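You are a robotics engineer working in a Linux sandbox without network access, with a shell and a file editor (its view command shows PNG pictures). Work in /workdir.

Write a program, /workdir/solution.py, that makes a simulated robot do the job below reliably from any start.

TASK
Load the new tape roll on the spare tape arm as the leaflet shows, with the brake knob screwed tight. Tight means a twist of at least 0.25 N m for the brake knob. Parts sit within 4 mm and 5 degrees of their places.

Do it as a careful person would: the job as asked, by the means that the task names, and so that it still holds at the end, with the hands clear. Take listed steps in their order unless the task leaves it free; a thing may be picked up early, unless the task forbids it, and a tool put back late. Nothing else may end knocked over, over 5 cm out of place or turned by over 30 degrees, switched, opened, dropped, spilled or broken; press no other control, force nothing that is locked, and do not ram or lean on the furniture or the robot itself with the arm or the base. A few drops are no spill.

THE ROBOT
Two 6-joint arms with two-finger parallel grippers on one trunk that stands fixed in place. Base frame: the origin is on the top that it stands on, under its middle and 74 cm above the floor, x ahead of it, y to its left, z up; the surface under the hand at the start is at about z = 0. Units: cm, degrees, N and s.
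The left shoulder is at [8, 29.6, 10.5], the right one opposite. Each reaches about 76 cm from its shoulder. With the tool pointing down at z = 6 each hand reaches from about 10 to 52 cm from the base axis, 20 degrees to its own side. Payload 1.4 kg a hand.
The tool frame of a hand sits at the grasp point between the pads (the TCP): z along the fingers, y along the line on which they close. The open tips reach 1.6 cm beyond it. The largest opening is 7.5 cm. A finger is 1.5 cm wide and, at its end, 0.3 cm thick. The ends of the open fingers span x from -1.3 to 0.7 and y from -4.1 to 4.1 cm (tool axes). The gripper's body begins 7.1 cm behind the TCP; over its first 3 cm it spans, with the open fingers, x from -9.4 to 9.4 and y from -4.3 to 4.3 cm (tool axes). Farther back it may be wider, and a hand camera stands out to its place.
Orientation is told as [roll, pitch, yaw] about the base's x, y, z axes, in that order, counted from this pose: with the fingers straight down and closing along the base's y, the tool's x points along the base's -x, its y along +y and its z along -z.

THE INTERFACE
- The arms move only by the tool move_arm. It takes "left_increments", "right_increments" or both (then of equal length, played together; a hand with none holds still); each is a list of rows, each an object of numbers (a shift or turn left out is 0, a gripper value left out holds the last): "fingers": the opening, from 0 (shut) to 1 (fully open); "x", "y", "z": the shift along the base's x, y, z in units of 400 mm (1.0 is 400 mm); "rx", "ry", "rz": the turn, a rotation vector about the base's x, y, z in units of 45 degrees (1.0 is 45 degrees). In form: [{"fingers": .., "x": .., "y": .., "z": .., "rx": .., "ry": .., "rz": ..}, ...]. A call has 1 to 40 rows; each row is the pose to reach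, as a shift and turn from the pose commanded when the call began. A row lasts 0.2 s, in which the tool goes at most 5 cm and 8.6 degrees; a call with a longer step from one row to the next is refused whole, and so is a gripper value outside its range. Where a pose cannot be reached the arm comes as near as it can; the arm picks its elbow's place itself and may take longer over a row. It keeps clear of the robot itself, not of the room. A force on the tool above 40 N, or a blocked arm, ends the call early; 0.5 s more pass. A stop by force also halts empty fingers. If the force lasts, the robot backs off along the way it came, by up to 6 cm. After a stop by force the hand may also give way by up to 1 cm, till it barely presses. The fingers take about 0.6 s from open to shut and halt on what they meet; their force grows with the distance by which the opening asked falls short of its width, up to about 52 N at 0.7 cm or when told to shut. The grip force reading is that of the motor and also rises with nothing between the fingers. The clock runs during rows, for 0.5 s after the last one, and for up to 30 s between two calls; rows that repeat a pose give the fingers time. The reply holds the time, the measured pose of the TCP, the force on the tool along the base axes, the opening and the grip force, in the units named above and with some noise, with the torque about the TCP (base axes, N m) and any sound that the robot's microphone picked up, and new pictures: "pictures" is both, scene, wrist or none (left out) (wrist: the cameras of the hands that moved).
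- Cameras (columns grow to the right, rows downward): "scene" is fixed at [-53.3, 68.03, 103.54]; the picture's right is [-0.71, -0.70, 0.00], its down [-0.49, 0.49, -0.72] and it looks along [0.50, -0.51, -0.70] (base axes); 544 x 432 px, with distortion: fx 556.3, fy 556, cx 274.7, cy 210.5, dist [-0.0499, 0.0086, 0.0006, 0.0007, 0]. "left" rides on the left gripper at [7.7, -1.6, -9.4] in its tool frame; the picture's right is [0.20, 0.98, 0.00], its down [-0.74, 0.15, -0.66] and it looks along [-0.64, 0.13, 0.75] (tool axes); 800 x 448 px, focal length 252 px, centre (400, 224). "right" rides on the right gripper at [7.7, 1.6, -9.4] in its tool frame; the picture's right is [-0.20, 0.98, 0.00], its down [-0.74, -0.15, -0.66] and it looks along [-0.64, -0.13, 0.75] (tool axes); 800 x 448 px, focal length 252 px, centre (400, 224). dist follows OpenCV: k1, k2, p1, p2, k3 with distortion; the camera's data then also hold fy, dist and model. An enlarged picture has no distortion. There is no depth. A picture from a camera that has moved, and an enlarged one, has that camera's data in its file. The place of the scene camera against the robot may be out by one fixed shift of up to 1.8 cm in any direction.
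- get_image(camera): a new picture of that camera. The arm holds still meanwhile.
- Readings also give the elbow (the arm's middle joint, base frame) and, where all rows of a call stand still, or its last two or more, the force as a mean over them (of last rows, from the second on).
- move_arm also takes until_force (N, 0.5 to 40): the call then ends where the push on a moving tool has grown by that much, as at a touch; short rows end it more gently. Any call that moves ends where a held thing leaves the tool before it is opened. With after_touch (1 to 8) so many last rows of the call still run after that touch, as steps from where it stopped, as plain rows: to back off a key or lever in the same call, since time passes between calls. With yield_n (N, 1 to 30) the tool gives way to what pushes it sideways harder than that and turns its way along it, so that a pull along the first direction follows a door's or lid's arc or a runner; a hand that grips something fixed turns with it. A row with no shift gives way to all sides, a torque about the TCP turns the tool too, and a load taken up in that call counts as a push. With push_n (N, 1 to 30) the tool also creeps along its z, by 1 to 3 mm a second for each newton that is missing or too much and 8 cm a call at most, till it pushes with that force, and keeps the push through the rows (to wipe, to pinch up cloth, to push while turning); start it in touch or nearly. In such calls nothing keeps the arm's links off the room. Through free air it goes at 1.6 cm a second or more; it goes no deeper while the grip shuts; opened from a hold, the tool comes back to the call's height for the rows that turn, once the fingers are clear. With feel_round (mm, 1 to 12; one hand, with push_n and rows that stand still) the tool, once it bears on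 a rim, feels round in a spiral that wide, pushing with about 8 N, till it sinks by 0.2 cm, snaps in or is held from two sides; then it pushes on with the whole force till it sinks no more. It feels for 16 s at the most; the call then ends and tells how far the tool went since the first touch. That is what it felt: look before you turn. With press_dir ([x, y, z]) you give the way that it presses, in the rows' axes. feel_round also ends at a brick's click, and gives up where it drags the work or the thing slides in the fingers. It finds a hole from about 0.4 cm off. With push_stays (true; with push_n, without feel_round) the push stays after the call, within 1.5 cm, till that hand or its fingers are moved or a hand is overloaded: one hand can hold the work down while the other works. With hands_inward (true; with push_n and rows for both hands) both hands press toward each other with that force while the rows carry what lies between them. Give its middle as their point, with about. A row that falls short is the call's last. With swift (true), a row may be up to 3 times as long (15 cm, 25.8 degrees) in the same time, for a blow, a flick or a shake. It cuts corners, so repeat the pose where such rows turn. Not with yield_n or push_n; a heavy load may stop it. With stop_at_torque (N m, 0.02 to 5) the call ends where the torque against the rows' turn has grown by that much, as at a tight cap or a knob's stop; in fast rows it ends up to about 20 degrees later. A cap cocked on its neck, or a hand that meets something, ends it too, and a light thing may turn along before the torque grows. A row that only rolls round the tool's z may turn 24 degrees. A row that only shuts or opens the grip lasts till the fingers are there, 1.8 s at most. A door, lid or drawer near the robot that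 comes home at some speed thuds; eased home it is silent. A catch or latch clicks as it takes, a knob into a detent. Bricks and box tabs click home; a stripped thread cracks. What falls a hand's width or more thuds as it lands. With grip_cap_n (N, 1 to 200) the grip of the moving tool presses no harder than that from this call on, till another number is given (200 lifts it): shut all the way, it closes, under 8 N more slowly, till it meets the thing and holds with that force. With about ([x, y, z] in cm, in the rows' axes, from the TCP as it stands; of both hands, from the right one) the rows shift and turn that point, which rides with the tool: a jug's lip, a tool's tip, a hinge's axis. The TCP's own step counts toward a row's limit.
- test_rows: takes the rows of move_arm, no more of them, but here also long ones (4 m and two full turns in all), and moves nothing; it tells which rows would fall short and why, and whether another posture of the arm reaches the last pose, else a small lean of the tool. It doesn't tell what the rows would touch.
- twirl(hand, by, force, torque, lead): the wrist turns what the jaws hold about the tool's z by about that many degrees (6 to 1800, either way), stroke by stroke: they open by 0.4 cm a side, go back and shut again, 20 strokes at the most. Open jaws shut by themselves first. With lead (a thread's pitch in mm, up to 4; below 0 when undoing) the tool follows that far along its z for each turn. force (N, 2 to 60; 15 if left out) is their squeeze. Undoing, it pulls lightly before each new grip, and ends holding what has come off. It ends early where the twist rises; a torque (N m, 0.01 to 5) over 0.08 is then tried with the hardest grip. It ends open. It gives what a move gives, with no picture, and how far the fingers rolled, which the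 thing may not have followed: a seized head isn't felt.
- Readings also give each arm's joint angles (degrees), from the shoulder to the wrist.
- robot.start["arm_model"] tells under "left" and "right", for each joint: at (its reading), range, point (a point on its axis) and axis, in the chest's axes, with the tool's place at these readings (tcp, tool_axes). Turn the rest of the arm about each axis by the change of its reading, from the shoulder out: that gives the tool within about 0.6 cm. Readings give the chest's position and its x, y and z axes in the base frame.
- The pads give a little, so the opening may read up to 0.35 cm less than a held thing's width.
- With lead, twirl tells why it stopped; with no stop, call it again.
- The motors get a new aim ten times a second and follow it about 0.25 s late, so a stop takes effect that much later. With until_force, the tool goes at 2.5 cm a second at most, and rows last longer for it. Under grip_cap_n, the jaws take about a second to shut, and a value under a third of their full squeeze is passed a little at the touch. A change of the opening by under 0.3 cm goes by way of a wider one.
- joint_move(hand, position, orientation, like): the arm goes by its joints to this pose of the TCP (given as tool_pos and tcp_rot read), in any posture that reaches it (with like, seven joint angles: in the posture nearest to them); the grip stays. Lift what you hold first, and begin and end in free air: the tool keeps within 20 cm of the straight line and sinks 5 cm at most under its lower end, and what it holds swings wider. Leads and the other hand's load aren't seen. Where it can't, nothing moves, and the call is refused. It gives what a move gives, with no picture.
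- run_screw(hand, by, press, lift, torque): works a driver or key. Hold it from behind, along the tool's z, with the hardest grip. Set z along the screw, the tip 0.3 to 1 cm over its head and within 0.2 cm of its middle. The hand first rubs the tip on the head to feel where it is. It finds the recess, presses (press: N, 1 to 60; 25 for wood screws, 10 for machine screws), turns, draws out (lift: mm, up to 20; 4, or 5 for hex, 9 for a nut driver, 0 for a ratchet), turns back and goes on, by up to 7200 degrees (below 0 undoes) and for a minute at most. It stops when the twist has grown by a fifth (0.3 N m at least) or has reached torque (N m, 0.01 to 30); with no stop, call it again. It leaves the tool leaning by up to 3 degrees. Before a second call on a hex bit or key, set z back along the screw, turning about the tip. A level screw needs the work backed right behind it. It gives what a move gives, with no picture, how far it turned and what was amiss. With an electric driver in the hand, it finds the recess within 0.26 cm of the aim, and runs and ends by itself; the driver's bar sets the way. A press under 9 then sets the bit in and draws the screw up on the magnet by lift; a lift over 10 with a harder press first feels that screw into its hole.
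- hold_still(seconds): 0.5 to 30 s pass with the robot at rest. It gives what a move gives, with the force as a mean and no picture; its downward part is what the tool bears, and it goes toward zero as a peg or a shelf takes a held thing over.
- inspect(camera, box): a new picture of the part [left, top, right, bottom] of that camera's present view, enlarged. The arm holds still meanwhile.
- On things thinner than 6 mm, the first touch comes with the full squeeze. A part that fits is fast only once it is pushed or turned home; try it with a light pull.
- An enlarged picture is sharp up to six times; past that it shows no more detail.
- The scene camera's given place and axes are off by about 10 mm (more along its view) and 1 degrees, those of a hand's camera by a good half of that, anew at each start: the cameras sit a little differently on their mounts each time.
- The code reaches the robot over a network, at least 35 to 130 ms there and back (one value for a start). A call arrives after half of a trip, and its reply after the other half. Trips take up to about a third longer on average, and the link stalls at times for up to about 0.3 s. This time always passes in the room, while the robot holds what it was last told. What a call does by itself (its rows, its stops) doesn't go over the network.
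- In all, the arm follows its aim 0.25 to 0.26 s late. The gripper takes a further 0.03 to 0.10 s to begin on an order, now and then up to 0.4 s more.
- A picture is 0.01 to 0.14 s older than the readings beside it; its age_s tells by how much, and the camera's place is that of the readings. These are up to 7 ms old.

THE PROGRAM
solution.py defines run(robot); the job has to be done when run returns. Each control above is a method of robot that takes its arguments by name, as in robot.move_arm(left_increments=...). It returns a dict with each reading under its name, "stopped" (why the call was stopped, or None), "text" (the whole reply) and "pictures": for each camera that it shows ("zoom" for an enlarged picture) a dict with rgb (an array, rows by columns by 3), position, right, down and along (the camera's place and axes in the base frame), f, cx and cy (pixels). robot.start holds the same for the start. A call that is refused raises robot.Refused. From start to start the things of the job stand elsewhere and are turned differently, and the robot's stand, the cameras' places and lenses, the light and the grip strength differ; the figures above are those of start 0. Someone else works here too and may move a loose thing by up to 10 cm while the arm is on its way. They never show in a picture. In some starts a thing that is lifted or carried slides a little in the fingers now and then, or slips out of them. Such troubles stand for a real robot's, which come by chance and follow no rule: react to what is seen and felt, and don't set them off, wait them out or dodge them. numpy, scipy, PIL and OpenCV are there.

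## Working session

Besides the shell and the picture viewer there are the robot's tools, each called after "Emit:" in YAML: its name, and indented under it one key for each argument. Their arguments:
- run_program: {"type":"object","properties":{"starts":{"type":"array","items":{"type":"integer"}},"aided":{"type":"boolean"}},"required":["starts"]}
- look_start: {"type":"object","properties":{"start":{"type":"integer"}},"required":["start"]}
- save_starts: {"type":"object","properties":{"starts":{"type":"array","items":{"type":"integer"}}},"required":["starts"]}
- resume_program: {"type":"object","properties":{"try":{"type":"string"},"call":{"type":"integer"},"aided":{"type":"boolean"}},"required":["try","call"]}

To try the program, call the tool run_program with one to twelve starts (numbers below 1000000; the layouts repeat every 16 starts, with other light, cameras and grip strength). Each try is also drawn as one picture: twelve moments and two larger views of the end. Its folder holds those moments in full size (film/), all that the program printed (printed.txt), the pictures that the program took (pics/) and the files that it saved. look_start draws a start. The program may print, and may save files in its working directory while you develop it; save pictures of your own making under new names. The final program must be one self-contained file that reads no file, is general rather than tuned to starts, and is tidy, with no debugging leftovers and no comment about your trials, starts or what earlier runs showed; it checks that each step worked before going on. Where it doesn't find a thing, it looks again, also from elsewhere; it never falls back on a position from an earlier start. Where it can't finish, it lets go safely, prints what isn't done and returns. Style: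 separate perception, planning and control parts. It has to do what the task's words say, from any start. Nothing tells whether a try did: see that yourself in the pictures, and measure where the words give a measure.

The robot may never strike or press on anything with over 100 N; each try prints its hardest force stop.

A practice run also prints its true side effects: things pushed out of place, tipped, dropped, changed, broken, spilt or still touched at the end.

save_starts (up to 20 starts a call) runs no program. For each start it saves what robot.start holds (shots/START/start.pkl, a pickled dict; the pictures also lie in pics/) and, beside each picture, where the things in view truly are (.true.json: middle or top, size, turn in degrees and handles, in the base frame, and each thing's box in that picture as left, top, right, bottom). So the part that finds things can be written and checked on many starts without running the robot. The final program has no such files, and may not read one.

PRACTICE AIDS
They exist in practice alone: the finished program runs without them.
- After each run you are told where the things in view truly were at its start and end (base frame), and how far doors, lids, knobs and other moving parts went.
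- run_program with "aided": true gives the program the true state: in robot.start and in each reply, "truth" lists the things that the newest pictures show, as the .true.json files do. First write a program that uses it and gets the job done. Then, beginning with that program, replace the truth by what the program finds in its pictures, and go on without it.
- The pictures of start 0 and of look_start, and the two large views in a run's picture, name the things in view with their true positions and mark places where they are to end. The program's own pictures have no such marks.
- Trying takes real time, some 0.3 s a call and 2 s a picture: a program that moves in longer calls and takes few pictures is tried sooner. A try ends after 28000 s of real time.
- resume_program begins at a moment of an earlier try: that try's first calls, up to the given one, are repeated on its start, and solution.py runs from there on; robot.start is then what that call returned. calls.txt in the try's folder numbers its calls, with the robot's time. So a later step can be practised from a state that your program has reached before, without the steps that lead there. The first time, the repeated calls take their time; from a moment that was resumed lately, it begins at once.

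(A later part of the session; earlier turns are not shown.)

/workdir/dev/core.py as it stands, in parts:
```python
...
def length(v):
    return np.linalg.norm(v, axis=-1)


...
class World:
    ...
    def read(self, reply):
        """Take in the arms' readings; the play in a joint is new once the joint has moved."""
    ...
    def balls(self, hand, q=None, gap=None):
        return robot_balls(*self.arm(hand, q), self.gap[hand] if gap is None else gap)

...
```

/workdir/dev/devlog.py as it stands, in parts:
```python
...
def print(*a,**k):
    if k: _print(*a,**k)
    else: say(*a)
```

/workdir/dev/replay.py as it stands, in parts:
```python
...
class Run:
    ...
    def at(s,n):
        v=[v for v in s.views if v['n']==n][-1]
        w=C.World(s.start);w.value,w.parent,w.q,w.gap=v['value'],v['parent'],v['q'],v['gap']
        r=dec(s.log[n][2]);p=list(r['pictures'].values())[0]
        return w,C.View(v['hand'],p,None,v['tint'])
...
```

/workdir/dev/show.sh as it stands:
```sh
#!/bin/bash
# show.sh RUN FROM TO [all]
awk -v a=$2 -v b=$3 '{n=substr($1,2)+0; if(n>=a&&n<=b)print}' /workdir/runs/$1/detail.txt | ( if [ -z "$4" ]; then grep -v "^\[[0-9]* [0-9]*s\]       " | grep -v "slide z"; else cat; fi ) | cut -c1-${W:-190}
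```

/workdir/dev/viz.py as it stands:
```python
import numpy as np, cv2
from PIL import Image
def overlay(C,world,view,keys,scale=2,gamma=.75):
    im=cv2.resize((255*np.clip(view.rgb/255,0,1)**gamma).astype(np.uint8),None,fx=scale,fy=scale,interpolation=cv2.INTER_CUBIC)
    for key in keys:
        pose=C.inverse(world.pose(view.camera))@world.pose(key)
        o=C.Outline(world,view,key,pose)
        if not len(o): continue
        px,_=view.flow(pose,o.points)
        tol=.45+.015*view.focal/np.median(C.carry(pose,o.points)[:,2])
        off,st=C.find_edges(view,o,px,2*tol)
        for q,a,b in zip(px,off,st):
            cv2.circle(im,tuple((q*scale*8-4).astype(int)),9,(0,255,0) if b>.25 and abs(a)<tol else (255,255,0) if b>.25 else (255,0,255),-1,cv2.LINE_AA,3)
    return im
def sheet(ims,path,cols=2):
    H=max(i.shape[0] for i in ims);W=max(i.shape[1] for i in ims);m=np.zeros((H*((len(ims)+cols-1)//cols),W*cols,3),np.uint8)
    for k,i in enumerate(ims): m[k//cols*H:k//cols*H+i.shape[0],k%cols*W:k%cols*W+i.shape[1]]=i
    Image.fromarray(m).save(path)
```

Emit:
run_program:
  starts: [21,24,2,11]
  aided: true

```text
start 21: the program ran to its end; ended at 1928 s after 1005 calls; force stops 0; side effects: none; picture: runs/024_start21/film.png
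truly, at the start (base frame, cm): ribbed roll hub middle [21.6, -19.3, 3.3], turned 85.0 degrees; new sealer tape roll middle [29.6, 10.5, 2.4], turned 51.0 degrees; keeper disc middle [34.4, -33.6, 1.0], turned -75.0 degrees; brake knob middle [31.4, -20.1, 1.2], turned -60.0 degrees; leaflet middle [58.5, 18.9, 13.3], turned -91.0 degrees
truly, at the end (base frame, cm): ribbed roll hub middle [31.0, -10.0, 6.4], turned 115.0 degrees; new sealer tape roll middle [31.2, -10.0, 5.9], turned 23.0 degrees; keeper disc middle [43.2, 16.0, 1.0], turned -159.0 degrees; brake knob middle [22.8, -24.8, 1.2], turned 146.0 degrees; leaflet middle [58.9, 18.9, 13.3], turned -91.0 degrees
[26] Setback: the hub is not where it was.
[257] UPSET disc r 9.5 -> ([37.8, 13.7, 1.0], 180)
[304] Setback: the keeper disc slipped out of the fingers.
[421] Setback: the keeper disc slipped out of the fingers.
[595] Setback: the fingers missed the keeper disc.
[662] Setback: the place on the table is no longer free.
[722] Setback: the keeper disc slipped out of the fingers.
[780] Setback: the fingers missed the keeper disc.
[836] Setback: the keeper disc slipped out of the fingers.
[891] Setback: the keeper disc slipped out of the fingers.
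[944] Setback: the keeper disc slipped out of the fingers.
[999] Setback: the keeper disc slipped out of the fingers.
[1005] GAVE UP Not done: the keeper disc is not in its place; the brake knob is not in its place; the brake knob is not tight.

start 24: the program ran to its end; ended at 1241 s after 711 calls; force stops 0; side effects: none; picture: runs/024_start24/film.png
truly, at the start (base frame, cm): ribbed roll hub middle [29.5, 8.0, 3.3], turned -41.0 degrees; new sealer tape roll middle [25.1, 28.2, 2.4], turned -76.0 degrees; keeper disc middle [24.0, -26.5, 1.0], turned 49.0 degrees; brake knob middle [40.3, -22.2, 1.2], turned 47.0 degrees; leaflet middle [56.5, 9.0, 13.3], turned -89.0 degrees
truly, at the end (base frame, cm): ribbed roll hub middle [26.0, -5.0, 6.4], turned -59.0 degrees; new sealer tape roll middle [26.0, -5.1, 5.9], turned -115.0 degrees; keeper disc middle [25.9, -5.1, 9.3], turned 15.0 degrees; brake knob middle [24.2, 11.7, 1.2], turned -108.0 degrees; leaflet middle [56.5, 9.0, 13.3], turned -89.0 degrees
[195] Setback: the keeper disc does not sit right.
[276] UPSET knob r 4.2 -> ([30.3, -5.2, 9.9], 0)
[356] AFTER knob@None [  7.16 -16.02   1.19] lean 0.0 | truth [33.1, -21.1, 1.2] 0
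[379] UPSET knob r 4.0 -> ([29.6, -2.4, 9.9], 0)
[458] AFTER knob@None [ 3.89 16.58  1.19] lean 0.0 | truth [30.0, 11.5, 1.2] 0
[481] UPSET knob r 8.2 -> ([18.0, 16.5, 1.2], 180)
[608] AFTER knob@None [-8.38 21.26  1.19] lean 0.0 | truth [17.6, 16.2, 1.2] 0
[631] UPSET knob r 5.4 -> ([23.5, 0.4, 9.7], 9)
[711] AFTER knob@None [-1.87 16.84  1.19] lean 0.0 | truth [24.2, 11.7, 1.2] 0

start 2: the program ran to its end; ended at 2663 s after 1464 calls; force stops 0; side effects: ta keeper was dropped, not set down; picture: runs/024_start2/film.png
truly, at the start (base frame, cm): ribbed roll hub middle [30.8, -1.0, 3.3], turned 140.0 degrees; new sealer tape roll middle [29.5, 41.9, 2.4], turned -85.0 degrees; keeper disc middle [5.7, -13.7, 1.0], turned -28.0 degrees; brake knob middle [33.5, -21.7, 1.2], turned -52.0 degrees; leaflet middle [57.0, 37.4, 13.3], turned -87.0 degrees
truly, at the end (base frame, cm): ribbed roll hub middle [26.0, 15.0, 6.4], turned 137.0 degrees; new sealer tape roll middle [26.1, 15.1, 5.9], turned 156.0 degrees; keeper disc middle [17.1, -2.7, 1.0], turned 45.0 degrees; brake knob middle [33.4, -21.5, 1.2], turned -55.0 degrees; leaflet middle [57.0, 37.4, 13.3], turned -87.0 degrees
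[135] UPSET disc r 4.9 -> ([31.4, 19.1, 9.3], 0)
[204] AFTER disc@None [ 3.18 21.14  1.  ] lean 0.0 | truth [29.1, 36.1, 1.0] 0
[227] UPSET disc r 9.2 -> ([18.4, -8.3, 1.0], 180)
[279] Setback: the keeper disc slipped out of the fingers.
[345] Setback: the keeper disc slipped out of the fingers.
[467] Setback: the keeper disc slipped out of the fingers.
[935] Setback: the place on the table is no longer free.
[1000] Setback: the fingers missed the keeper disc.
[1306] AFTER disc@None [  1.61 -57.69   1.01] lean 0.0 | truth [27.6, -42.5, 1.0] 0
[1329] UPSET disc r 10.0 -> ([41.9, -9.2, 1.0], 0)
[1371] AFTER disc@None [ 15.92 -24.26   1.01] lean 0.0 | truth [41.9, -9.2, 1.0] 0
[1394] UPSET disc r 9.8 -> ([23.7, 5.3, 5.3], 73)
[1464] AFTER disc@None [ -8.98 -18.05   1.02] lean 0.0 | truth [17.1, -2.7, 1.0] 0

start 11: the program ran to its end; ended at 3178 s after 1610 calls; force stops 0; side effects: none; picture: runs/024_start11/film.png
truly, at the start (base frame, cm): ribbed roll hub middle [18.2, -36.4, 3.3], turned -109.0 degrees; new sealer tape roll middle [25.1, 16.8, 2.4], turned -83.0 degrees; keeper disc middle [23.9, -60.0, 1.0], turned -99.0 degrees; brake knob middle [23.2, -4.9, 1.2], turned 34.0 degrees; leaflet middle [49.0, 9.8, 13.3], turned -85.0 degrees
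truly, at the end (base frame, cm): ribbed roll hub middle [21.0, -20.0, 6.4], turned -43.0 degrees; new sealer tape roll middle [20.9, -20.1, 5.9], turned -90.0 degrees; keeper disc middle [39.8, -8.9, 1.1], turned -101.0 degrees; brake knob middle [15.2, -2.4, 1.2], turned 52.0 degrees; leaflet middle [50.8, 10.3, 13.3], turned -81.0 degrees
[185] UPSET disc r 4.3 -> ([27.7, -20.4, 9.3], 0)
[249] AFTER disc@None [  5.9  -19.43   1.  ] lean 0.0 | truth [26.9, -39.4, 1.0] 0
[272] UPSET disc r 8.1 -> ([24.2, 0.3, 1.3], 172)
[418] Setback: the keeper disc slipped out of the fingers.
[570] Setback: the fingers missed the keeper disc.
[723] Setback: the fingers missed the keeper disc.
[1018] Setback: the keeper disc slipped out of the fingers.
[1075] Setback: the keeper disc slipped out of the fingers.
[1127] Setback: the keeper disc slipped out of the fingers.
[1128] While clearing the hands: the left arm stopped: stopped in row 3 (right hand): the held thing left the tool; the commanded pose is now the measured one.
[1180] Setback: the fingers missed the keeper disc.
[1429] Setback: the place on the table is no longer free.
[1494] Setback: the keeper disc slipped out of the fingers.
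[1551] Setback: the keeper disc slipped out of the fingers.
[1604] Setback: the keeper disc slipped out of the fingers.
[1610] GAVE UP Not done: the keeper disc is not in its place; the brake knob is not in its place; the brake knob is not tight.
```

```bash
cd /workdir && F='study_load  [lr]\|> lower\|> reach_for\|> let_go\|> recover\|< recover\|< take\|< put_\|< rescue\|line_up\|measure_seat\|search\|X take\|X rescue\|> rescue\|> locate\|put_away\|stopped in row'; W=170 dev/show.sh 024_start2 227 1310 | grep -v "$F"; echo; W=170 dev/show.sh 024_start2 1394 1470
```

```text
[227 420s] ** UPSET disc r 9.2 -> ([18.4, -8.3, 1.0], 180)
[268 478s] < locate_fallen disc@None [ -7.63 -23.4    0.94] lean 179.9 | truth [18.4, -8.3, 1.0] 180
[268 478s] > take  <disc right t150 s1 a0>
[277 503s] < reach_for  disc@None [ -8.35 -22.92   1.14] lean 179.9 | truth [17.4, -7.2, 1.0] 180
[279 507s] ** Setback: the keeper disc slipped out of the fingers.
[326 575s] < locate_fallen disc@None [ -9.33 -23.87   0.97] lean 179.9 | truth [16.7, -8.7, 1.0] 180
[326 575s] > take  <disc left t150 s-1 a210>
[335 605s] < reach_for  disc@None [ -9.49 -23.81   1.13] lean 179.3 | truth [16.5, -8.9, 1.0] 180
[340 613s] < study_load  disc@left [ -9.54 -23.52   3.56] lean 177.7 | truth [16.5, -8.5, 3.4] 178
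[340 613s] > put_down  <disc left t149 s-1 a-75> [17.   -9.    5.21] l92
[344 626s] < study_load  disc@left [ -9.13 -24.69  10.01] lean 92.6 | truth [16.8, -9.6, 10.0] 93
[345 629s] X put_down the keeper disc slipped out of the fingers
[345 629s] ** Setback: the keeper disc slipped out of the fingers.
[390 699s] < locate_fallen disc@None [ -8.98 -43.87   0.98] lean 179.9 | truth [17.1, -28.7, 1.0] 180
[390 699s] > take  <disc right t145 s-1 a105>
[399 727s] < reach_for  disc@None [ -9.18 -44.37   1.48] lean 179.5 | truth [16.7, -29.6, 1.0] 180
[404 735s] < study_load  disc@right [ -8.91 -44.08   3.87] lean 178.2 | truth [17.2, -28.8, 3.4] 175
[404 735s] > put_down  <disc right t145 s-1 a22> [ 29.   -33.     5.19] l88
[408 750s] < study_load  disc@right [  3.69 -47.6   10.01] lean 88.7 | truth [29.6, -32.3, 9.9] 87
[412 757s] < lower  disc@right [  4.41 -47.61   5.39] lean 86.1 | truth [30.4, -32.4, 5.2] 84
[415 763s] < let_go  disc@None [  4.66 -47.55   5.4 ] lean 85.2 | truth [38.8, -29.9, 1.0] 180
[456 826s] < locate_fallen disc@None [ 12.89 -45.06   0.91] lean 179.9 | truth [38.8, -29.9, 1.0] 180
[456 826s] > take  <disc right t150 s-1 a90>
[465 850s] < reach_for  disc@None [ 13.12 -44.58   1.04] lean 179.0 | truth [39.8, -28.9, 1.0] 180
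[467 854s] ** Setback: the keeper disc slipped out of the fingers.
[513 922s] < locate_fallen disc@None [ 16.24 -44.68   0.88] lean 179.8 | truth [42.2, -29.5, 1.0] 180
[513 922s] > take  <disc right t160 s-1 a120>
[522 944s] < reach_for  disc@None [ 16.27 -44.54   1.05] lean 179.9 | truth [42.2, -29.5, 1.0] 180
[527 952s] < study_load  disc@right [ 15.83 -44.62   4.28] lean 177.2 | truth [41.8, -29.6, 4.2] 177
[527 952s] > put_down  <disc right t160 s-1 a22> [ 29.   -33.     5.15] l103
[531 965s] < study_load  disc@right [  3.82 -47.89  10.26] lean 103.3 | truth [29.7, -32.6, 10.2] 102
[535 972s] < lower  disc@right [  4.4  -47.72   5.07] lean 101.6 | truth [30.3, -32.6, 5.0] 101
[538 978s] < let_go  disc@None [  4.44 -47.76   5.12] lean 101.3 | truth [36.3, -30.1, 1.0] 180
[579 1041s] < locate_fallen disc@None [ 10.42 -45.28   0.91] lean 179.9 | truth [36.3, -30.1, 1.0] 180
[579 1041s] > take  <disc right t160 s-1 a15>
[588 1066s] < reach_for  disc@None [ 10.4  -45.26   1.08] lean 179.8 | truth [36.3, -30.1, 1.0] 180
[593 1074s] < study_load  disc@right [ 10.28 -45.55   4.46] lean 177.7 | truth [36.3, -30.4, 4.4] 178
[593 1074s] > put_down  <disc right t162 s-1 a22> [ 29.   -33.     5.12] l105
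[597 1085s] < study_load  disc@right [  3.68 -47.58  10.05] lean 106.1 | truth [29.6, -32.3, 9.9] 105
[601 1092s] < lower  disc@right [  4.13 -47.77   5.  ] lean 103.9 | truth [30.0, -32.5, 4.8] 104
[604 1099s] < let_go  disc@None [  4.17 -47.75   5.02] lean 103.9 | truth [34.9, -30.6, 1.0] 180
[645 1162s] < locate_fallen disc@None [  8.92 -45.8    0.91] lean 179.9 | truth [34.9, -30.6, 1.0] 180
[645 1162s] > take  <disc right t160 s-1 a0>
[654 1187s] < reach_for  disc@None [  8.94 -45.8    1.03] lean 179.7 | truth [34.9, -30.6, 1.0] 180
[659 1194s] < study_load  disc@right [  8.61 -45.93   4.5 ] lean 177.2 | truth [34.6, -30.8, 4.4] 177
[659 1194s] > put_down  <disc right t160 s-1 a22> [ 29.   -33.     5.16] l103
[663 1208s] < study_load  disc@right [  3.8  -47.68  10.26] lean 102.9 | truth [29.7, -32.4, 10.1] 102
[667 1215s] < lower  disc@right [  4.29 -47.66   5.09] lean 101.3 | truth [30.2, -32.4, 5.0] 101
[670 1222s] < let_go  disc@None [  4.29 -47.65   5.14] lean 101.2 | truth [37.7, -29.2, 1.0] 180
[711 1284s] < locate_fallen disc@None [ 11.75 -44.41   0.93] lean 180.0 | truth [37.7, -29.2, 1.0] 180
[711 1284s] > take  <disc right t160 s-1 a345>
[720 1306s] < reach_for  disc@None [ 11.79 -44.39   1.06] lean 179.5 | truth [37.7, -29.2, 1.0] 180
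[725 1314s] < study_load  disc@right [ 11.52 -44.53   4.48] lean 178.3 | truth [37.5, -29.4, 4.4] 178
[725 1314s] > put_down  <disc right t161 s-1 a22> [ 29.   -33.     5.14] l104
[729 1326s] < study_load  disc@right [  3.8  -47.62  10.01] lean 105.1 | truth [29.7, -32.4, 9.9] 104
[734 1335s] < lower  disc@right [  4.51 -47.58   5.02] lean 101.3 | truth [30.5, -32.3, 4.6] 108
[737 1341s] < let_go  disc@None [  4.54 -47.55   5.08] lean 101.1 | truth [35.9, -30.1, 1.0] 180
[785 1406s] < locate_fallen disc@None [ 10.01 -45.32   0.92] lean 179.9 | truth [35.9, -30.1, 1.0] 180
[785 1406s] > take  <disc right t160 s-1 a15>
[794 1428s] < reach_for  disc@None [  9.98 -45.22   1.08] lean 179.8 | truth [36.0, -30.0, 1.0] 180
[799 1436s] < study_load  disc@right [  9.73 -45.38   3.88] lean 173.0 | truth [35.8, -30.2, 3.8] 173
[799 1436s] > put_down  <disc right t157 s-1 a22> [ 29.   -33.     5.18] l100
[803 1447s] < study_load  disc@right [  3.81 -47.74  10.29] lean 100.7 | truth [29.7, -32.5, 10.2] 100
[807 1454s] < lower  disc@right [  4.3  -47.65   5.12] lean 98.6 | truth [30.2, -32.4, 5.1] 98
[810 1460s] < let_go  disc@None [  4.34 -47.53   5.14] lean 98.4 | truth [36.9, -29.5, 1.0] 180
[851 1523s] < locate_fallen disc@None [ 11.03 -44.68   0.9 ] lean 179.9 | truth [36.9, -29.5, 1.0] 180
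[851 1523s] > take  <disc right t160 s-1 a60>
[860 1546s] < reach_for  disc@None [ 11.02 -44.69   1.05] lean 179.8 | truth [37.0, -29.5, 1.0] 180
[865 1554s] < study_load  disc@right [ 10.59 -44.72   4.38] lean 175.9 | truth [36.5, -29.6, 4.3] 176
[865 1554s] > put_down  <disc right t162 s-1 a22> [ 29.   -33.     5.12] l105
[869 1566s] < study_load  disc@right [  3.94 -47.91  10.19] lean 106.0 | truth [29.9, -32.7, 10.1] 105
[873 1573s] < lower  disc@right [  4.23 -47.63   5.  ] lean 104.3 | truth [30.2, -32.4, 4.9] 104
[876 1579s] < let_go  disc@None [  4.24 -47.59   5.03] lean 104.3 | truth [35.7, -30.3, 1.0] 180
[917 1640s] < locate_fallen disc@None [  9.71 -45.49   0.89] lean 179.9 | truth [35.7, -30.3, 1.0] 180
[917 1640s] > take  <disc right t160 s-1 a0>
[926 1661s] < reach_for  disc@None [  9.74 -45.51   1.07] lean 179.6 | truth [35.7, -30.3, 1.0] 180
[931 1669s] < study_load  disc@right [  9.37 -45.58   4.45] lean 177.7 | truth [35.3, -30.4, 4.4] 178
[931 1669s] > put_down  <disc right t161 s-1 a22> [ 29.   -33.     5.13] l104
[935 1681s] < study_load  disc@right [  3.9  -47.73  10.13] lean 105.6 | truth [29.8, -32.5, 10.0] 105
[935 1681s] X put_down the place on the table is no longer free
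[935 1681s] ** Setback: the place on the table is no longer free.
[937 1685s] > put_down  <disc right t163 s-1 a22> [ 29.  -33.    5.1] l106
[941 1690s] < study_load  disc@right [  3.79 -47.66  10.  ] lean 107.6 | truth [29.7, -32.4, 9.9] 107
[946 1698s] < lower  disc@right [  4.44 -47.53   4.85] lean 103.9 | truth [30.4, -32.3, 4.5] 111
[949 1704s] < let_go  disc@None [  4.46 -47.52   4.91] lean 103.7 | truth [35.0, -30.3, 1.0] 180
[990 1767s] < locate_fallen disc@None [  8.98 -45.46   0.91] lean 179.9 | truth [35.0, -30.3, 1.0] 180
[990 1767s] > take  <disc right t140 s-1 a0>
[999 1792s] < reach_for  disc@None [  9.41 -44.81   1.05] lean 178.7 | truth [36.0, -28.8, 1.0] 180
[1000 1794s] ** Setback: the fingers missed the keeper disc.
[1046 1863s] < locate_fallen disc@None [ 12.76 -45.63   0.95] lean 179.9 | truth [38.7, -30.4, 1.0] 180
[1046 1863s] > take  <disc right t160 s1 a165>
[1055 1890s] < reach_for  disc@None [ 12.81 -45.79   1.15] lean 179.5 | truth [38.7, -30.5, 1.0] 180
[1060 1898s] < study_load  disc@right [ 12.61 -45.82   4.29] lean 174.7 | truth [38.6, -30.5, 4.1] 176
[1060 1898s] > put_down  <disc right t164 s1 a-38> [ 29.   -33.     5.09] l107
[1064 1911s] < study_load  disc@right [  3.72 -48.63  10.04] lean 108.4 | truth [29.5, -33.3, 9.8] 109
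[1068 1918s] < lower  disc@right [  4.04 -48.64   4.98] lean 105.8 | truth [29.8, -33.4, 4.6] 109
[1071 1924s] < let_go  disc@None [  4.05 -48.64   5.01] lean 105.7 | truth [34.0, -37.5, 1.0] 180
[1111 1986s] < locate_fallen disc@None [  8.08 -52.75   0.94] lean 179.8 | truth [34.0, -37.5, 1.0] 180
[1111 1986s] > take  <disc right t160 s1 a165>
[1120 2013s] < reach_for  disc@None [  8.02 -52.81   1.17] lean 179.2 | truth [34.0, -37.5, 1.0] 180
[1125 2021s] < study_load  disc@right [  7.92 -52.78   4.14] lean 173.1 | truth [34.0, -37.5, 3.9] 174
[1125 2021s] > put_down  <disc right t163 s1 a-51> [ 29.   -39.     5.11] l106
[1129 2033s] < study_load  disc@right [  3.54 -54.83  10.22] lean 105.6 | truth [29.4, -39.5, 9.9] 106
[1134 2042s] < lower  disc@right [  4.11 -55.08   4.98] lean 103.9 | truth [29.9, -39.8, 4.8] 107
[1137 2048s] < let_go  disc@None [  4.18 -55.08   5.05] lean 103.6 | truth [32.4, -44.2, 1.0] 180
[1177 2110s] < locate_fallen disc@None [  6.49 -59.45   0.99] lean 179.9 | truth [32.4, -44.2, 1.0] 180
[1177 2110s] > take  <disc right t160 s1 a180>
[1186 2138s] < reach_for  disc@None [  6.54 -59.42   1.17] lean 178.7 | truth [32.5, -44.2, 1.0] 180
[1191 2147s] < study_load  disc@right [  6.24 -59.42   4.17] lean 171.6 | truth [32.2, -44.1, 4.0] 173
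[1191 2147s] > put_down  <disc right t166 s1 a-63> [ 29.   -45.     5.04] l109
[1195 2160s] < study_load  disc@right [  3.33 -60.82  10.17] lean 109.2 | truth [29.1, -45.5, 9.9] 109
[1199 2167s] < lower  disc@right [  3.81 -61.12   5.05] lean 108.0 | truth [29.6, -45.8, 4.8] 108
[1202 2173s] < let_go  disc@None [  3.82 -61.21   5.07] lean 107.8 | truth [32.3, -51.1, 1.0] 180
[1240 2234s] < locate_fallen disc@None [  6.43 -66.45   1.11] lean 179.9 | truth [32.3, -51.1, 1.0] 180
[1240 2234s] > take  <disc right t140 s1 a165>
[1249 2263s] < reach_for  disc@None [  6.44 -66.88   1.17] lean 179.1 | truth [32.5, -52.1, 1.0] 180
[1254 2271s] < study_load  disc@right [  6.14 -66.32   3.4 ] lean 175.7 | truth [32.0, -51.0, 3.2] 176
[1254 2271s] > put_down  <disc right t138 s1 a-63> [ 29.   -45.     5.17] l85
[1258 2284s] < study_load  disc@right [  3.22 -60.96  10.83] lean 83.3 | truth [29.0, -45.7, 10.5] 84
[1262 2291s] < lower  disc@right [  4.07 -61.24   5.53] lean 83.7 | truth [29.8, -45.9, 5.3] 84
[1265 2298s] < let_go  disc@None [  4.15 -61.23   5.56] lean 82.3 | truth [27.6, -42.5, 1.0] 0
[1305 2360s] < locate_fallen disc@None [  1.61 -57.69   1.01] lean 0.0 | truth [27.6, -42.5, 1.0] 0
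[1306 2360s] ** AFTER disc@None [  1.61 -57.69   1.01] lean 0.0 | truth [27.6, -42.5, 1.0] 0
[1306 2360s] > take  <disc right t25 s1 a-60>

[1394 2534s] ** UPSET disc r 9.8 -> ([23.7, 5.3, 5.3], 73)
[1394 2534s] > search  disc
[1435 2593s] > locate_fallen disc [24.    6.75  4.  ] 8
[1435 2593s] < locate_fallen disc@None [-2.31 -9.78  5.13] lean 72.8 | truth [23.7, 5.3, 5.3] 73
[1435 2593s] < search  disc@None [-2.31 -9.78  5.13] lean 72.8 | truth [23.7, 5.3, 5.3] 73
[1435 2593s] > rescue  disc
[1435 2593s] > take  <disc right t-20 s1 a0>
[1435 2593s] > reach_for  <disc right t-20 s1 a0>
[1444 2627s] < reach_for  disc@None [-2.35 -9.68  5.46] lean 72.9 | truth [23.7, 5.3, 5.3] 73
[1448 2634s] > study_load  right
[1449 2634s] < study_load  disc@right [-2.44 -9.64  9.2 ] lean 71.6 | truth [23.5, 5.4, 9.0] 72
[1449 2634s] < take  disc@right [-2.44 -9.64  9.2 ] lean 71.6 | truth [23.5, 5.4, 9.0] 72
[1449 2634s] > put_away  right
[1449 2634s] > put_down  <disc right t-19 s1 a-8> [17. -3.  0.] l0
[1452 2644s] > study_load  right
[1453 2644s] < study_load  disc@right [ -8.73 -17.74   6.36] lean 0.6 | truth [17.4, -2.5, 6.1] 1
[1454 2647s] > lower  <disc right t-19 s1 a-8> [17. -3.  0.] l0 0.8
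[1458 2652s] < lower  disc@right [ -9.07 -17.86   1.22] lean 0.7 | truth [17.0, -2.7, 1.1] 1
[1458 2652s] > let_go  <disc right t-19 s1 a-8> 
[1461 2657s] < let_go  disc@None [ -9.11 -17.87   1.32] lean 0.6 | truth [17.1, -2.7, 1.0] 0
[1462 2657s] < put_down  disc@None [ -8.98 -18.05   1.02] lean 0.0 | truth [17.1, -2.7, 1.0] 0
[1462 2657s] < put_away  disc@None [ -8.98 -18.05   1.02] lean 0.0 | truth [17.1, -2.7, 1.0] 0
[1462 2657s] < rescue  disc@None [ -8.98 -18.05   1.02] lean 0.0 | truth [17.1, -2.7, 1.0] 0
[1464 2662s] ** AFTER disc@None [ -8.98 -18.05   1.02] lean 0.0 | truth [17.1, -2.7, 1.0] 0
```

```bash
cd /workdir && export OMP_NUM_THREADS=1 && for d in runs/01[3456]_* runs/022_* runs/023_* runs/024_*; do [ -f $d/detail.txt ] && awk -v d=$d '/UPSET/{exit} /> (take|mount|put_down|line_up|lower|reach_for|tighten)/{last=$4" "$5} /< (study_load|reach_for)/{pos=$0} /\*\*.*slipped/{sub(/.*< /,"",pos); print d, $1, last, "|", $6,$7,$8, "|", substr(pos,1,70)}' $d/detail.txt; done; ls -d runs/01[3456]_* runs/022_* runs/023_* runs/024_* | wc -l
```

```text
runs/013_start1 [65 mount <hub | hub slipped out | study_load  hub@right [-8.03 -9.6   9.32] lean 1.2 | truth [23.1, -29.
runs/013_start3 [47 mount <hub | hub slipped out | study_load  hub@right [ 12.7  -35.61   8.58] lean 2.1 | truth [44.4, -
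runs/014_start11 [34 reach_for <hub | hub slipped out | reach_for  hub@None [ -2.76 -16.44   3.3 ] lean 0.0 | truth [18.2, -36
runs/014_start13 [34 reach_for <hub | hub slipped out | reach_for  hub@None [ -7.22 -11.08   3.32] lean 0.1 | truth [23.9, -21
runs/014_start13 [145 reach_for <disc | keeper disc slipped | reach_for  disc@None [ -1.89 -28.73   1.01] lean 0.2 | truth [29.1, -3
runs/014_start8 [34 reach_for <hub | hub slipped out | reach_for  hub@None [ 3.4  13.09  3.32] lean 0.1 | truth [29.5, 8.0, 3
runs/014_start8 [65 reach_for <hub | hub slipped out | reach_for  hub@None [-3.13 18.15  3.32] lean 0.1 | truth [23.0, 13.1, 
runs/014_start8 [88 reach_for <hub | hub slipped out | reach_for  hub@None [-3.14 17.88  3.32] lean 0.0 | truth [22.9, 12.9, 
runs/015_start21 [100 reach_for <hub | hub slipped out | reach_for  hub@None [-12.36  -2.23   3.32] lean 0.1 | truth [18.7, -12
runs/015_start30 [33 reach_for <hub | hub slipped out | reach_for  hub@None [ -0.58 -20.03   3.33] lean 0.1 | truth [30.2, -34
runs/015_start30 [55 reach_for <hub | hub slipped out | reach_for  hub@None [ -0.92 -19.95   3.32] lean 0.0 | truth [29.9, -34
runs/022_start38 [34 reach_for <hub | hub slipped out | reach_for  hub@None [-18.15 -10.68   3.32] lean 0.1 | truth [13.2, -11
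runs/023_start7 [220 reach_for <disc | keeper disc slipped | study_load  disc@right [ -0.78 -32.56   6.81] lean 1.2 | truth [30.5, 
46
```

```bash
cd /workdir && for r in 023_start7 024_start21 024_start2 024_start11; do awk '/> take  <disc .* t1[0-9][0-9]/{g=$6" "$7" "$8} g&&/X (take|put_down)/{print g, "FAIL", $4,$6,$7,$8,$9; g=""} g&&/> let_go/{print g,"held"; g=""}' runs/$r/detail.txt; done | sort -k2,2 | awk '{print $2,$3,$4,$5,$7,$8}' | sort | uniq -c
```

```text
      1 t135 s-1 FAIL take missed the
      1 t140 s-1 FAIL take disc slipped
      1 t140 s-1 FAIL take missed the
      3 t140 s1 FAIL take missed the
      1 t140 s1 held   
      1 t145 s-1 FAIL put_down disc slipped
      3 t145 s-1 FAIL take disc slipped
      1 t145 s-1 held   
      1 t145 s1 held   
      1 t150 s-1 FAIL put_down disc slipped
      3 t150 s-1 FAIL take arm stopped:
      3 t150 s-1 FAIL take disc slipped
      2 t150 s1 FAIL put_down disc slipped
      3 t150 s1 FAIL take disc slipped
      1 t150 s1 FAIL take missed the
      1 t155 s-1 FAIL put_down on the
      1 t155 s-1 FAIL take disc slipped
      2 t155 s-1 held   
      1 t160 s-1 FAIL put_down on the
      4 t160 s-1 FAIL take arm stopped:
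      2 t160 s-1 FAIL take disc slipped
      6 t160 s-1 held   
      1 t160 s1 FAIL put_down on the
      2 t160 s1 FAIL take disc slipped
      6 t160 s1 held   
```

```bash
cd /workdir && W=200 dev/show.sh 024_start24 165 260 all | grep -v "arm True\|roll True\|hub True\|knob True\|hub False\|> study_load\|arm False" | head -90
```

```text
[167 292s]       right x2.2 disc True n96 q0.88 [-0.   -0.02  0.01] [-0.09 -0.04 -0.  ]
[168 292s]       left x3.8 disc True n82 q0.94 [ 0.07  0.02 -0.05] [ 0.15  0.04 -0.02]
[168 292s] < study_load  disc@right [-0.03 -0.01 11.31] lean 0.2 | truth [25.9, -5.0, 11.3] 0
[168 292s] < line_up  disc@right [-0.03 -0.01 11.31] lean 0.2 | truth [25.9, -5.0, 11.3] 0
[168 292s] > lower  <disc right t20 s1 a52> [25.09 -4.86  8.29] l0 0.4899999999999995
[169 295s]     slide z 12.39 lag [-0.02  0.04  0.42] [ 0.21 -0.14  0.08] F [-1.1, -1.9, -2.2] M [0.04, -0.05, -0.05] gap 4.11
[170 296s]     slide z 12.04 lag [0.07 0.1  0.77] [ 0.29 -0.21 -0.01] F [-0.3, 1.0, 5.0] M [-0.11, 0.13, -0.02] gap 4.11
[171 298s]     slide z 12.04 lag [0.06 0.09 1.46] [ 0.6  -0.47  0.02] F [1.1, 1.6, 9.0] M [-0.15, 0.13, -0.01] gap 4.11
[172 298s]       right x2.2 disc True n96 q0.89 [-0.01 -0.05  0.03] [-0.31  0.05  0.01]
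[172 298s] < study_load  disc@right [ 0.03  0.09 10.72] lean 0.4 | truth [26.0, -4.9, 10.7] 1
[174 305s]     slide z 12.04 lag [0.15 0.08 1.51] [ 1.69 -1.81  0.03] F [-3.6, -2.2, 5.9] M [-0.19, 0.09, -0.07] gap 4.11
[175 305s]       right x2.2 disc True n96 q0.87 [ 0.01  0.01 -0.01] [-0.   -0.05 -0.  ]
[175 305s] < study_load  disc@right [ 0.19  0.14 10.73] lean 2.5 | truth [26.1, -4.8, 10.8] 3
[177 312s]     slide z 12.09 lag [0.49 0.57 1.54] [ 2.9  -2.38 -0.1 ] F [-2.3, -1.4, 4.5] M [-0.08, 0.02, -0.01] gap 4.11
[178 312s]       right x2.2 disc True n95 q0.93 [-0.   -0.01  0.  ] [-0.15  0.01  0.  ]
[178 312s] < study_load  disc@right [ 0.53  0.65 10.8 ] lean 3.6 | truth [26.5, -4.3, 10.8] 4
[178 312s] < lower  disc@right [ 0.53  0.65 10.8 ] lean 3.6 | truth [26.5, -4.3, 10.8] 4
[179 315s]     slide z 13.31 lag [0.05 0.   0.07] [ 0.45 -0.4  -0.04] F [-1.5, -2.4, -2.4] M [0.03, -0.06, 0.0] gap 4.11
[179 315s] > line_up  <disc right t20 s1 a52> 10.299999999999999
[180 316s]     slide z 13.21 lag [0.11 0.01 0.58] [ 0.53 -0.46 -0.12] F [0.8, 2.5, 2.4] M [-0.07, 0.02, -0.05] gap 4.11
[183 319s]       left x2.6 roll False n138 q0.23 [-0.06 -0.01  0.05] [-0.   -0.04 -0.01]
[184 319s]       right x2.2 disc True n96 q0.91 [ 0.    0.01 -0.01] [ 0.06 -0.02 -0.01]
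[185 319s]       left x3.7 disc False n82 q0.06 [ 0.01 -0.01  0.06] [-0.11  0.01  0.03]
[185 319s] < study_load  disc@right [ 0.04  0.06 11.38] lean 0.1 | truth [26.0, -4.9, 11.3] 0
[185 319s] < line_up  disc@right [ 0.04  0.06 11.38] lean 0.1 | truth [26.0, -4.9, 11.3] 0
[185 319s] > lower  <disc right t20 s1 a52> [25.1  -4.86  8.29] l0 0.4899999999999995
[186 321s]     slide z 12.16 lag [-0.03 -0.08  0.13] [-0.17  0.08  0.05] F [2.2, 1.4, 0.8] M [-0.03, 0.04, 0.01] gap 4.11
[187 323s]     slide z 11.43 lag [-0.01 -0.14  0.11] [-0.24  0.14 -0.05] F [1.4, 1.4, 1.9] M [-0.06, 0.01, -0.01] gap 4.11
[188 324s]     slide z 10.84 lag [ 0.06 -0.03  0.21] [ 0.07 -0.12 -0.04] F [0.2, 0.7, -0.3] M [0.01, 0.04, 0.01] gap 4.11
[189 325s]     slide z 10.65 lag [-0.04  0.01  0.73] [ 0.29 -0.18  0.11] F [1.6, 1.5, 6.0] M [-0.16, 0.27, 0.03] gap 4.11
[190 327s]     slide z 10.57 lag [ 0.04 -0.05  1.35] [ 0.97 -0.61 -0.04] F [-0.1, -0.5, 7.0] M [-0.16, 0.23, -0.04] gap 4.11
[190 327s] < lower  disc@right [ 0.05 -0.02  9.25] lean 1.1 | truth [26.0, -5.0, 9.3] 0
[190 327s] > let_go  <disc right t20 s1 a52> arm
[193 332s] < let_go  disc@arm [-0.03  0.02  9.33] lean 1.2 | truth [26.0, -5.0, 9.3] 0
[193 332s] > measure_seat  disc 
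[194 332s]       left x3.6 disc True n90 q0.84 [0.25 0.02 0.41] [-1.29 -0.22  0.02]
[195 332s]       right x2.2 disc True n94 q0.86 [-0.16 -0.11 -0.38] [-0.39  0.38  0.13]
[195 332s] < measure_seat  disc@arm [ 0.1  -0.05  9.7 ] lean 0.3 | truth [26.0, -5.0, 9.3] 0
[195 332s] X mount the keeper disc does not sit right
[195 332s] X fit the keeper disc does not sit right
[195 332s] ** Setback: the keeper disc does not sit right.
[195 332s] > recover 
[202 350s] < recover  
[202 350s] > fit  disc
[202 350s] > take  <disc left t20 s1 a-63>
[202 350s] > reach_for  <disc left t20 s1 a-63>
[205 359s]       left x1.0 disc True n97 q0.72 [ 0.06 -0.03 -0.42] [0.15 0.89 0.06]
[206 359s]       left x2.3 disc True n97 q0.76 [ 0.09 -0.04 -0.17] [ 0.32  0.79 -0.  ]
[210 366s]       left x2.4 disc True n82 q0.94 [-0.16 -0.02 -0.01] [-0.27 -0.3  -0.09]
[211 368s] < reach_for  disc@arm [0.   0.02 9.52] lean 0.4 | truth [26.0, -5.0, 9.3] 0
[213 371s]     slide z 13.68 lag [ 0.05  0.07 -0.07] [-0.04  0.02  0.1 ] F [-2.0, 2.7, -3.2] M [-0.05, -0.02, -0.02] gap 4.03
[214 373s]     slide z 16.32 lag [-0.04  0.1   0.23] [-0.37 -0.2   0.02] F [-2.7, 4.9, -4.1] M [-0.07, -0.04, 0.01] gap 4.03
[216 376s]       left x2.4 disc True n94 q0.94 [ 0.01 -0.01 -0.04] [-0.36 -0.67  0.  ]
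[216 376s] < study_load  disc@left [-0.02  0.02 14.84] lean 0.5 | truth [25.9, -5.1, 14.7] 0
[216 376s] < take  disc@left [-0.02  0.02 14.84] lean 0.5 | truth [25.9, -5.1, 14.7] 0
[216 376s] > mount  <disc left t20 s1 a-63>
[220 396s]       right x1.0 disc True n88 q0.72 [ 0.14  0.17 -0.17] [0.05 0.19 0.06]
[221 396s]       left x2.3 disc True n94 q0.93 [-0.03  0.01  0.03] [ 0.01 -0.06 -0.  ]
[222 396s]       right x4.9 disc True n89 q0.89 [ 0.02 -0.03 -0.01] [ 0.17  0.12 -0.02]
[222 396s] < study_load  disc@left [ 0.16 -0.05 14.55] lean 0.4 | truth [26.1, -5.1, 14.5] 0
[222 396s] > line_up  <disc left t20 s1 a-63> 10.299999999999999
[223 399s]     slide z 12.53 lag [-0.02  0.12 -0.14] [ 0.77  0.35 -0.12] F [2.0, -3.8, 1.3] M [0.1, 0.03, 0.0] gap 4.03
[227 401s]       left x2.3 disc True n94 q0.90 [-0.04  0.02  0.04] [ 0.04  0.09 -0.  ]
[228 401s]       right x4.1 disc True n79 q0.93 [ 0.05  0.   -0.05] [ 0.05 -0.09  0.  ]
[228 401s] < study_load  disc@left [-0.19  0.23 11.2 ] lean 0.3 | truth [25.8, -4.8, 11.2] 0
[229 404s]     slide z 12.68 lag [-0.05  0.14  0.05] [0.06 0.08 0.15] F [-0.1, 0.4, -1.5] M [0.0, 0.0, 0.03] gap 4.03
[233 406s]       left x2.3 disc True n93 q0.90 [ 0.    0.   -0.01] [-0.14 -0.16  0.  ]
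[234 406s]       right x4.1 disc True n80 q0.90 [0.03 0.   0.01] [ 0.18  0.12 -0.02]
[234 406s] < study_load  disc@left [ 0.   -0.17 11.42] lean 0.5 | truth [26.0, -5.2, 11.4] 0
[235 409s]     slide z 12.76 lag [ 0.02 -0.09  0.12] [-0.23 -0.03 -0.2 ] F [1.6, -3.5, 1.4] M [0.03, -0.01, 0.03] gap 4.03
[239 412s]       left x2.3 disc True n92 q0.90 [-0.03  0.01  0.02] [0.03 0.09 0.  ]
[240 412s]       right x4.1 disc True n79 q0.91 [ 0.03 -0.01 -0.03] [ 0.04 -0.07  0.  ]
[240 412s] < study_load  disc@left [-0.06  0.06 11.23] lean 0.2 | truth [25.9, -5.0, 11.2] 0
[240 412s] < line_up  disc@left [-0.06  0.06 11.23] lean 0.2 | truth [25.9, -5.0, 11.2] 0
[240 412s] > lower  <disc left t20 s1 a-63> [25.09 -4.83  8.29] l0 0.4899999999999995
[241 414s]     slide z 12.18 lag [-0.08 -0.06  0.31] [-0.09  0.02 -0.25] F [3.1, -4.5, 1.9] M [0.01, 0.08, -0.01] gap 4.03
[242 415s]     slide z 11.67 lag [ 0.02 -0.08  0.5 ] [-0.23  0.05 -0.07] F [0.8, -1.4, -0.3] M [0.08, 0.03, 0.0] gap 4.03
[243 417s]     slide z 11.02 lag [ 0.02 -0.12  0.55] [-0.21 -0.04 -0.13] F [2.0, -2.3, 1.7] M [0.05, -0.03, 0.01] gap 4.03
[244 418s]     slide z 10.67 lag [-0.01 -0.03  0.91] [-0.41 -0.12 -0.12] F [2.5, -4.0, 6.0] M [0.36, 0.15, 0.02] gap 4.03
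[245 420s]     slide z 10.62 lag [ 0.01 -0.02  1.56] [-1.24 -0.49 -0.03] F [1.8, -5.3, 8.2] M [0.41, 0.16, 0.03] gap 4.03
[245 420s] < lower  disc@left [ 0.03 -0.02  9.31] lean 1.5 | truth [26.0, -5.0, 9.3] 0
[245 420s] > let_go  <disc left t20 s1 a-63> arm
[248 425s] < let_go  disc@arm [-0.11 -0.04  9.4 ] lean 1.4 | truth [25.9, -5.0, 9.3] 0
[248 425s] > measure_seat  disc 
[249 425s]       right x3.7 disc True n89 q0.83 [-0.03  0.02 -0.02] [0.43 1.31 0.  ]
[250 425s]       left x2.3 disc True n98 q0.90 [-0.07  0.05  0.07] [ 0.15 -0.1  -0.  ]
[250 425s] < measure_seat  disc@arm [-0.12 -0.    9.41] lean 0.2 | truth [25.9, -5.0, 9.3] 0
[250 425s] < mount  disc@arm [-0.07  0.01  9.34] lean 0.2 | truth [25.9, -5.0, 9.3] 0
[250 425s] < fit  disc@arm [-0.07  0.01  9.34] lean 0.2 | truth [25.9, -5.0, 9.3] 0
[253 445s] > take  <knob right t20 s1 a-2>
```

```bash
cd /workdir && export OMP_NUM_THREADS=1 && cat > tmp/k.py <<'EOF'
import sys,glob;sys.path.insert(0,'/workdir/dev')
from replay import *
from core import *
np.set_printoptions(precision=2,suppress=True,linewidth=200)
R=Run('024_start24');log=R.log
w,_=R.at(168)
for n in range(158,196):
    r=log[n][2]
    if 'left_tool_pos' in r:
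        w.read(r)
        c,ra=w.balls('right');c2,r2=w.balls('left');G=length(c[:,None]-c2)-ra[:,None]-r2
        print(n,r['left_tool_pos'],r['left_tcp_rot'],r['left_wrist_force'],round(G.min(),1),np.unravel_index(G.argmin(),G.shape)[0])
ims=[]
for n in (166,168,183,185):
    w,v=R.at(n);ims.append(overlay(C,w,v,list(w.parent),1))
sheet(ims,'tmp/a.png')
EOF
python tmp/k.py
```

```text
158 [15.75, 6.17, 25.49] [-59.5, -57.3, -11.7] [0.7, 0.4, 1.3] 7.7 20
163 [15.75, 6.17, 25.48] [-59.5, -57.3, -11.7] [1.9, 0.4, 1.1] 7.6 20
164 [15.73, 6.16, 25.43] [-59.5, -57.3, -11.8] [-0.2, 0.6, 0.9] 7.6 20
169 [15.73, 6.16, 25.42] [-59.5, -57.3, -11.8] [1.6, 0.9, 1.2] 7.5 20
170 [15.73, 6.16, 25.41] [-59.5, -57.3, -11.8] [0.7, 0.1, 1.5] 7.5 20
171 [15.73, 6.16, 25.41] [-59.5, -57.3, -11.8] [1.0, -0.5, 0.9] 7.5 20
173 [15.72, 6.16, 25.38] [-59.4, -57.3, -11.8] [0.8, -0.3, 0.9] 7.6 20
174 [15.72, 6.16, 25.38] [-59.4, -57.3, -11.8] [0.6, 0.4, 0.3] 7.6 20
176 [15.72, 6.16, 25.38] [-59.4, -57.2, -11.9] [1.5, 0.9, 0.0] 7.6 20
177 [15.72, 6.16, 25.38] [-59.4, -57.2, -11.9] [0.6, 0.2, 0.5] 7.6 20
179 [15.72, 6.16, 25.37] [-59.4, -57.2, -11.9] [0.2, 0.2, 1.5] 7.7 20
180 [15.72, 6.15, 25.37] [-59.4, -57.2, -11.9] [0.5, 0.0, 0.6] 7.8 20
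181 [15.72, 6.15, 25.36] [-59.4, -57.3, -11.9] [1.2, -0.9, 0.9] 7.6 20
186 [15.72, 6.15, 25.36] [-59.4, -57.3, -11.9] [0.3, -0.7, -0.2] 7.6 20
187 [15.72, 6.15, 25.36] [-59.4, -57.3, -11.9] [1.5, 0.7, 0.4] 7.6 20
188 [15.72, 6.15, 25.36] [-59.4, -57.3, -11.9] [0.2, -0.6, 0.1] 7.6 20
189 [15.72, 6.15, 25.36] [-59.4, -57.3, -11.9] [0.9, 0.9, 1.0] 7.5 20
190 [15.72, 6.15, 25.36] [-59.4, -57.3, -11.9] [0.7, 1.0, 0.5] 7.6 20
191 [15.72, 6.15, 25.36] [-59.4, -57.3, -11.9] [0.5, 1.8, 0.5] 7.5 20
192 [15.72, 6.15, 25.36] [-59.4, -57.3, -11.9] [1.3, -0.6, 0.4] 7.3 34
193 [15.72, 6.15, 25.35] [-59.4, -57.3, -11.9] [1.4, -0.2, 0.5] 7.2 34
```

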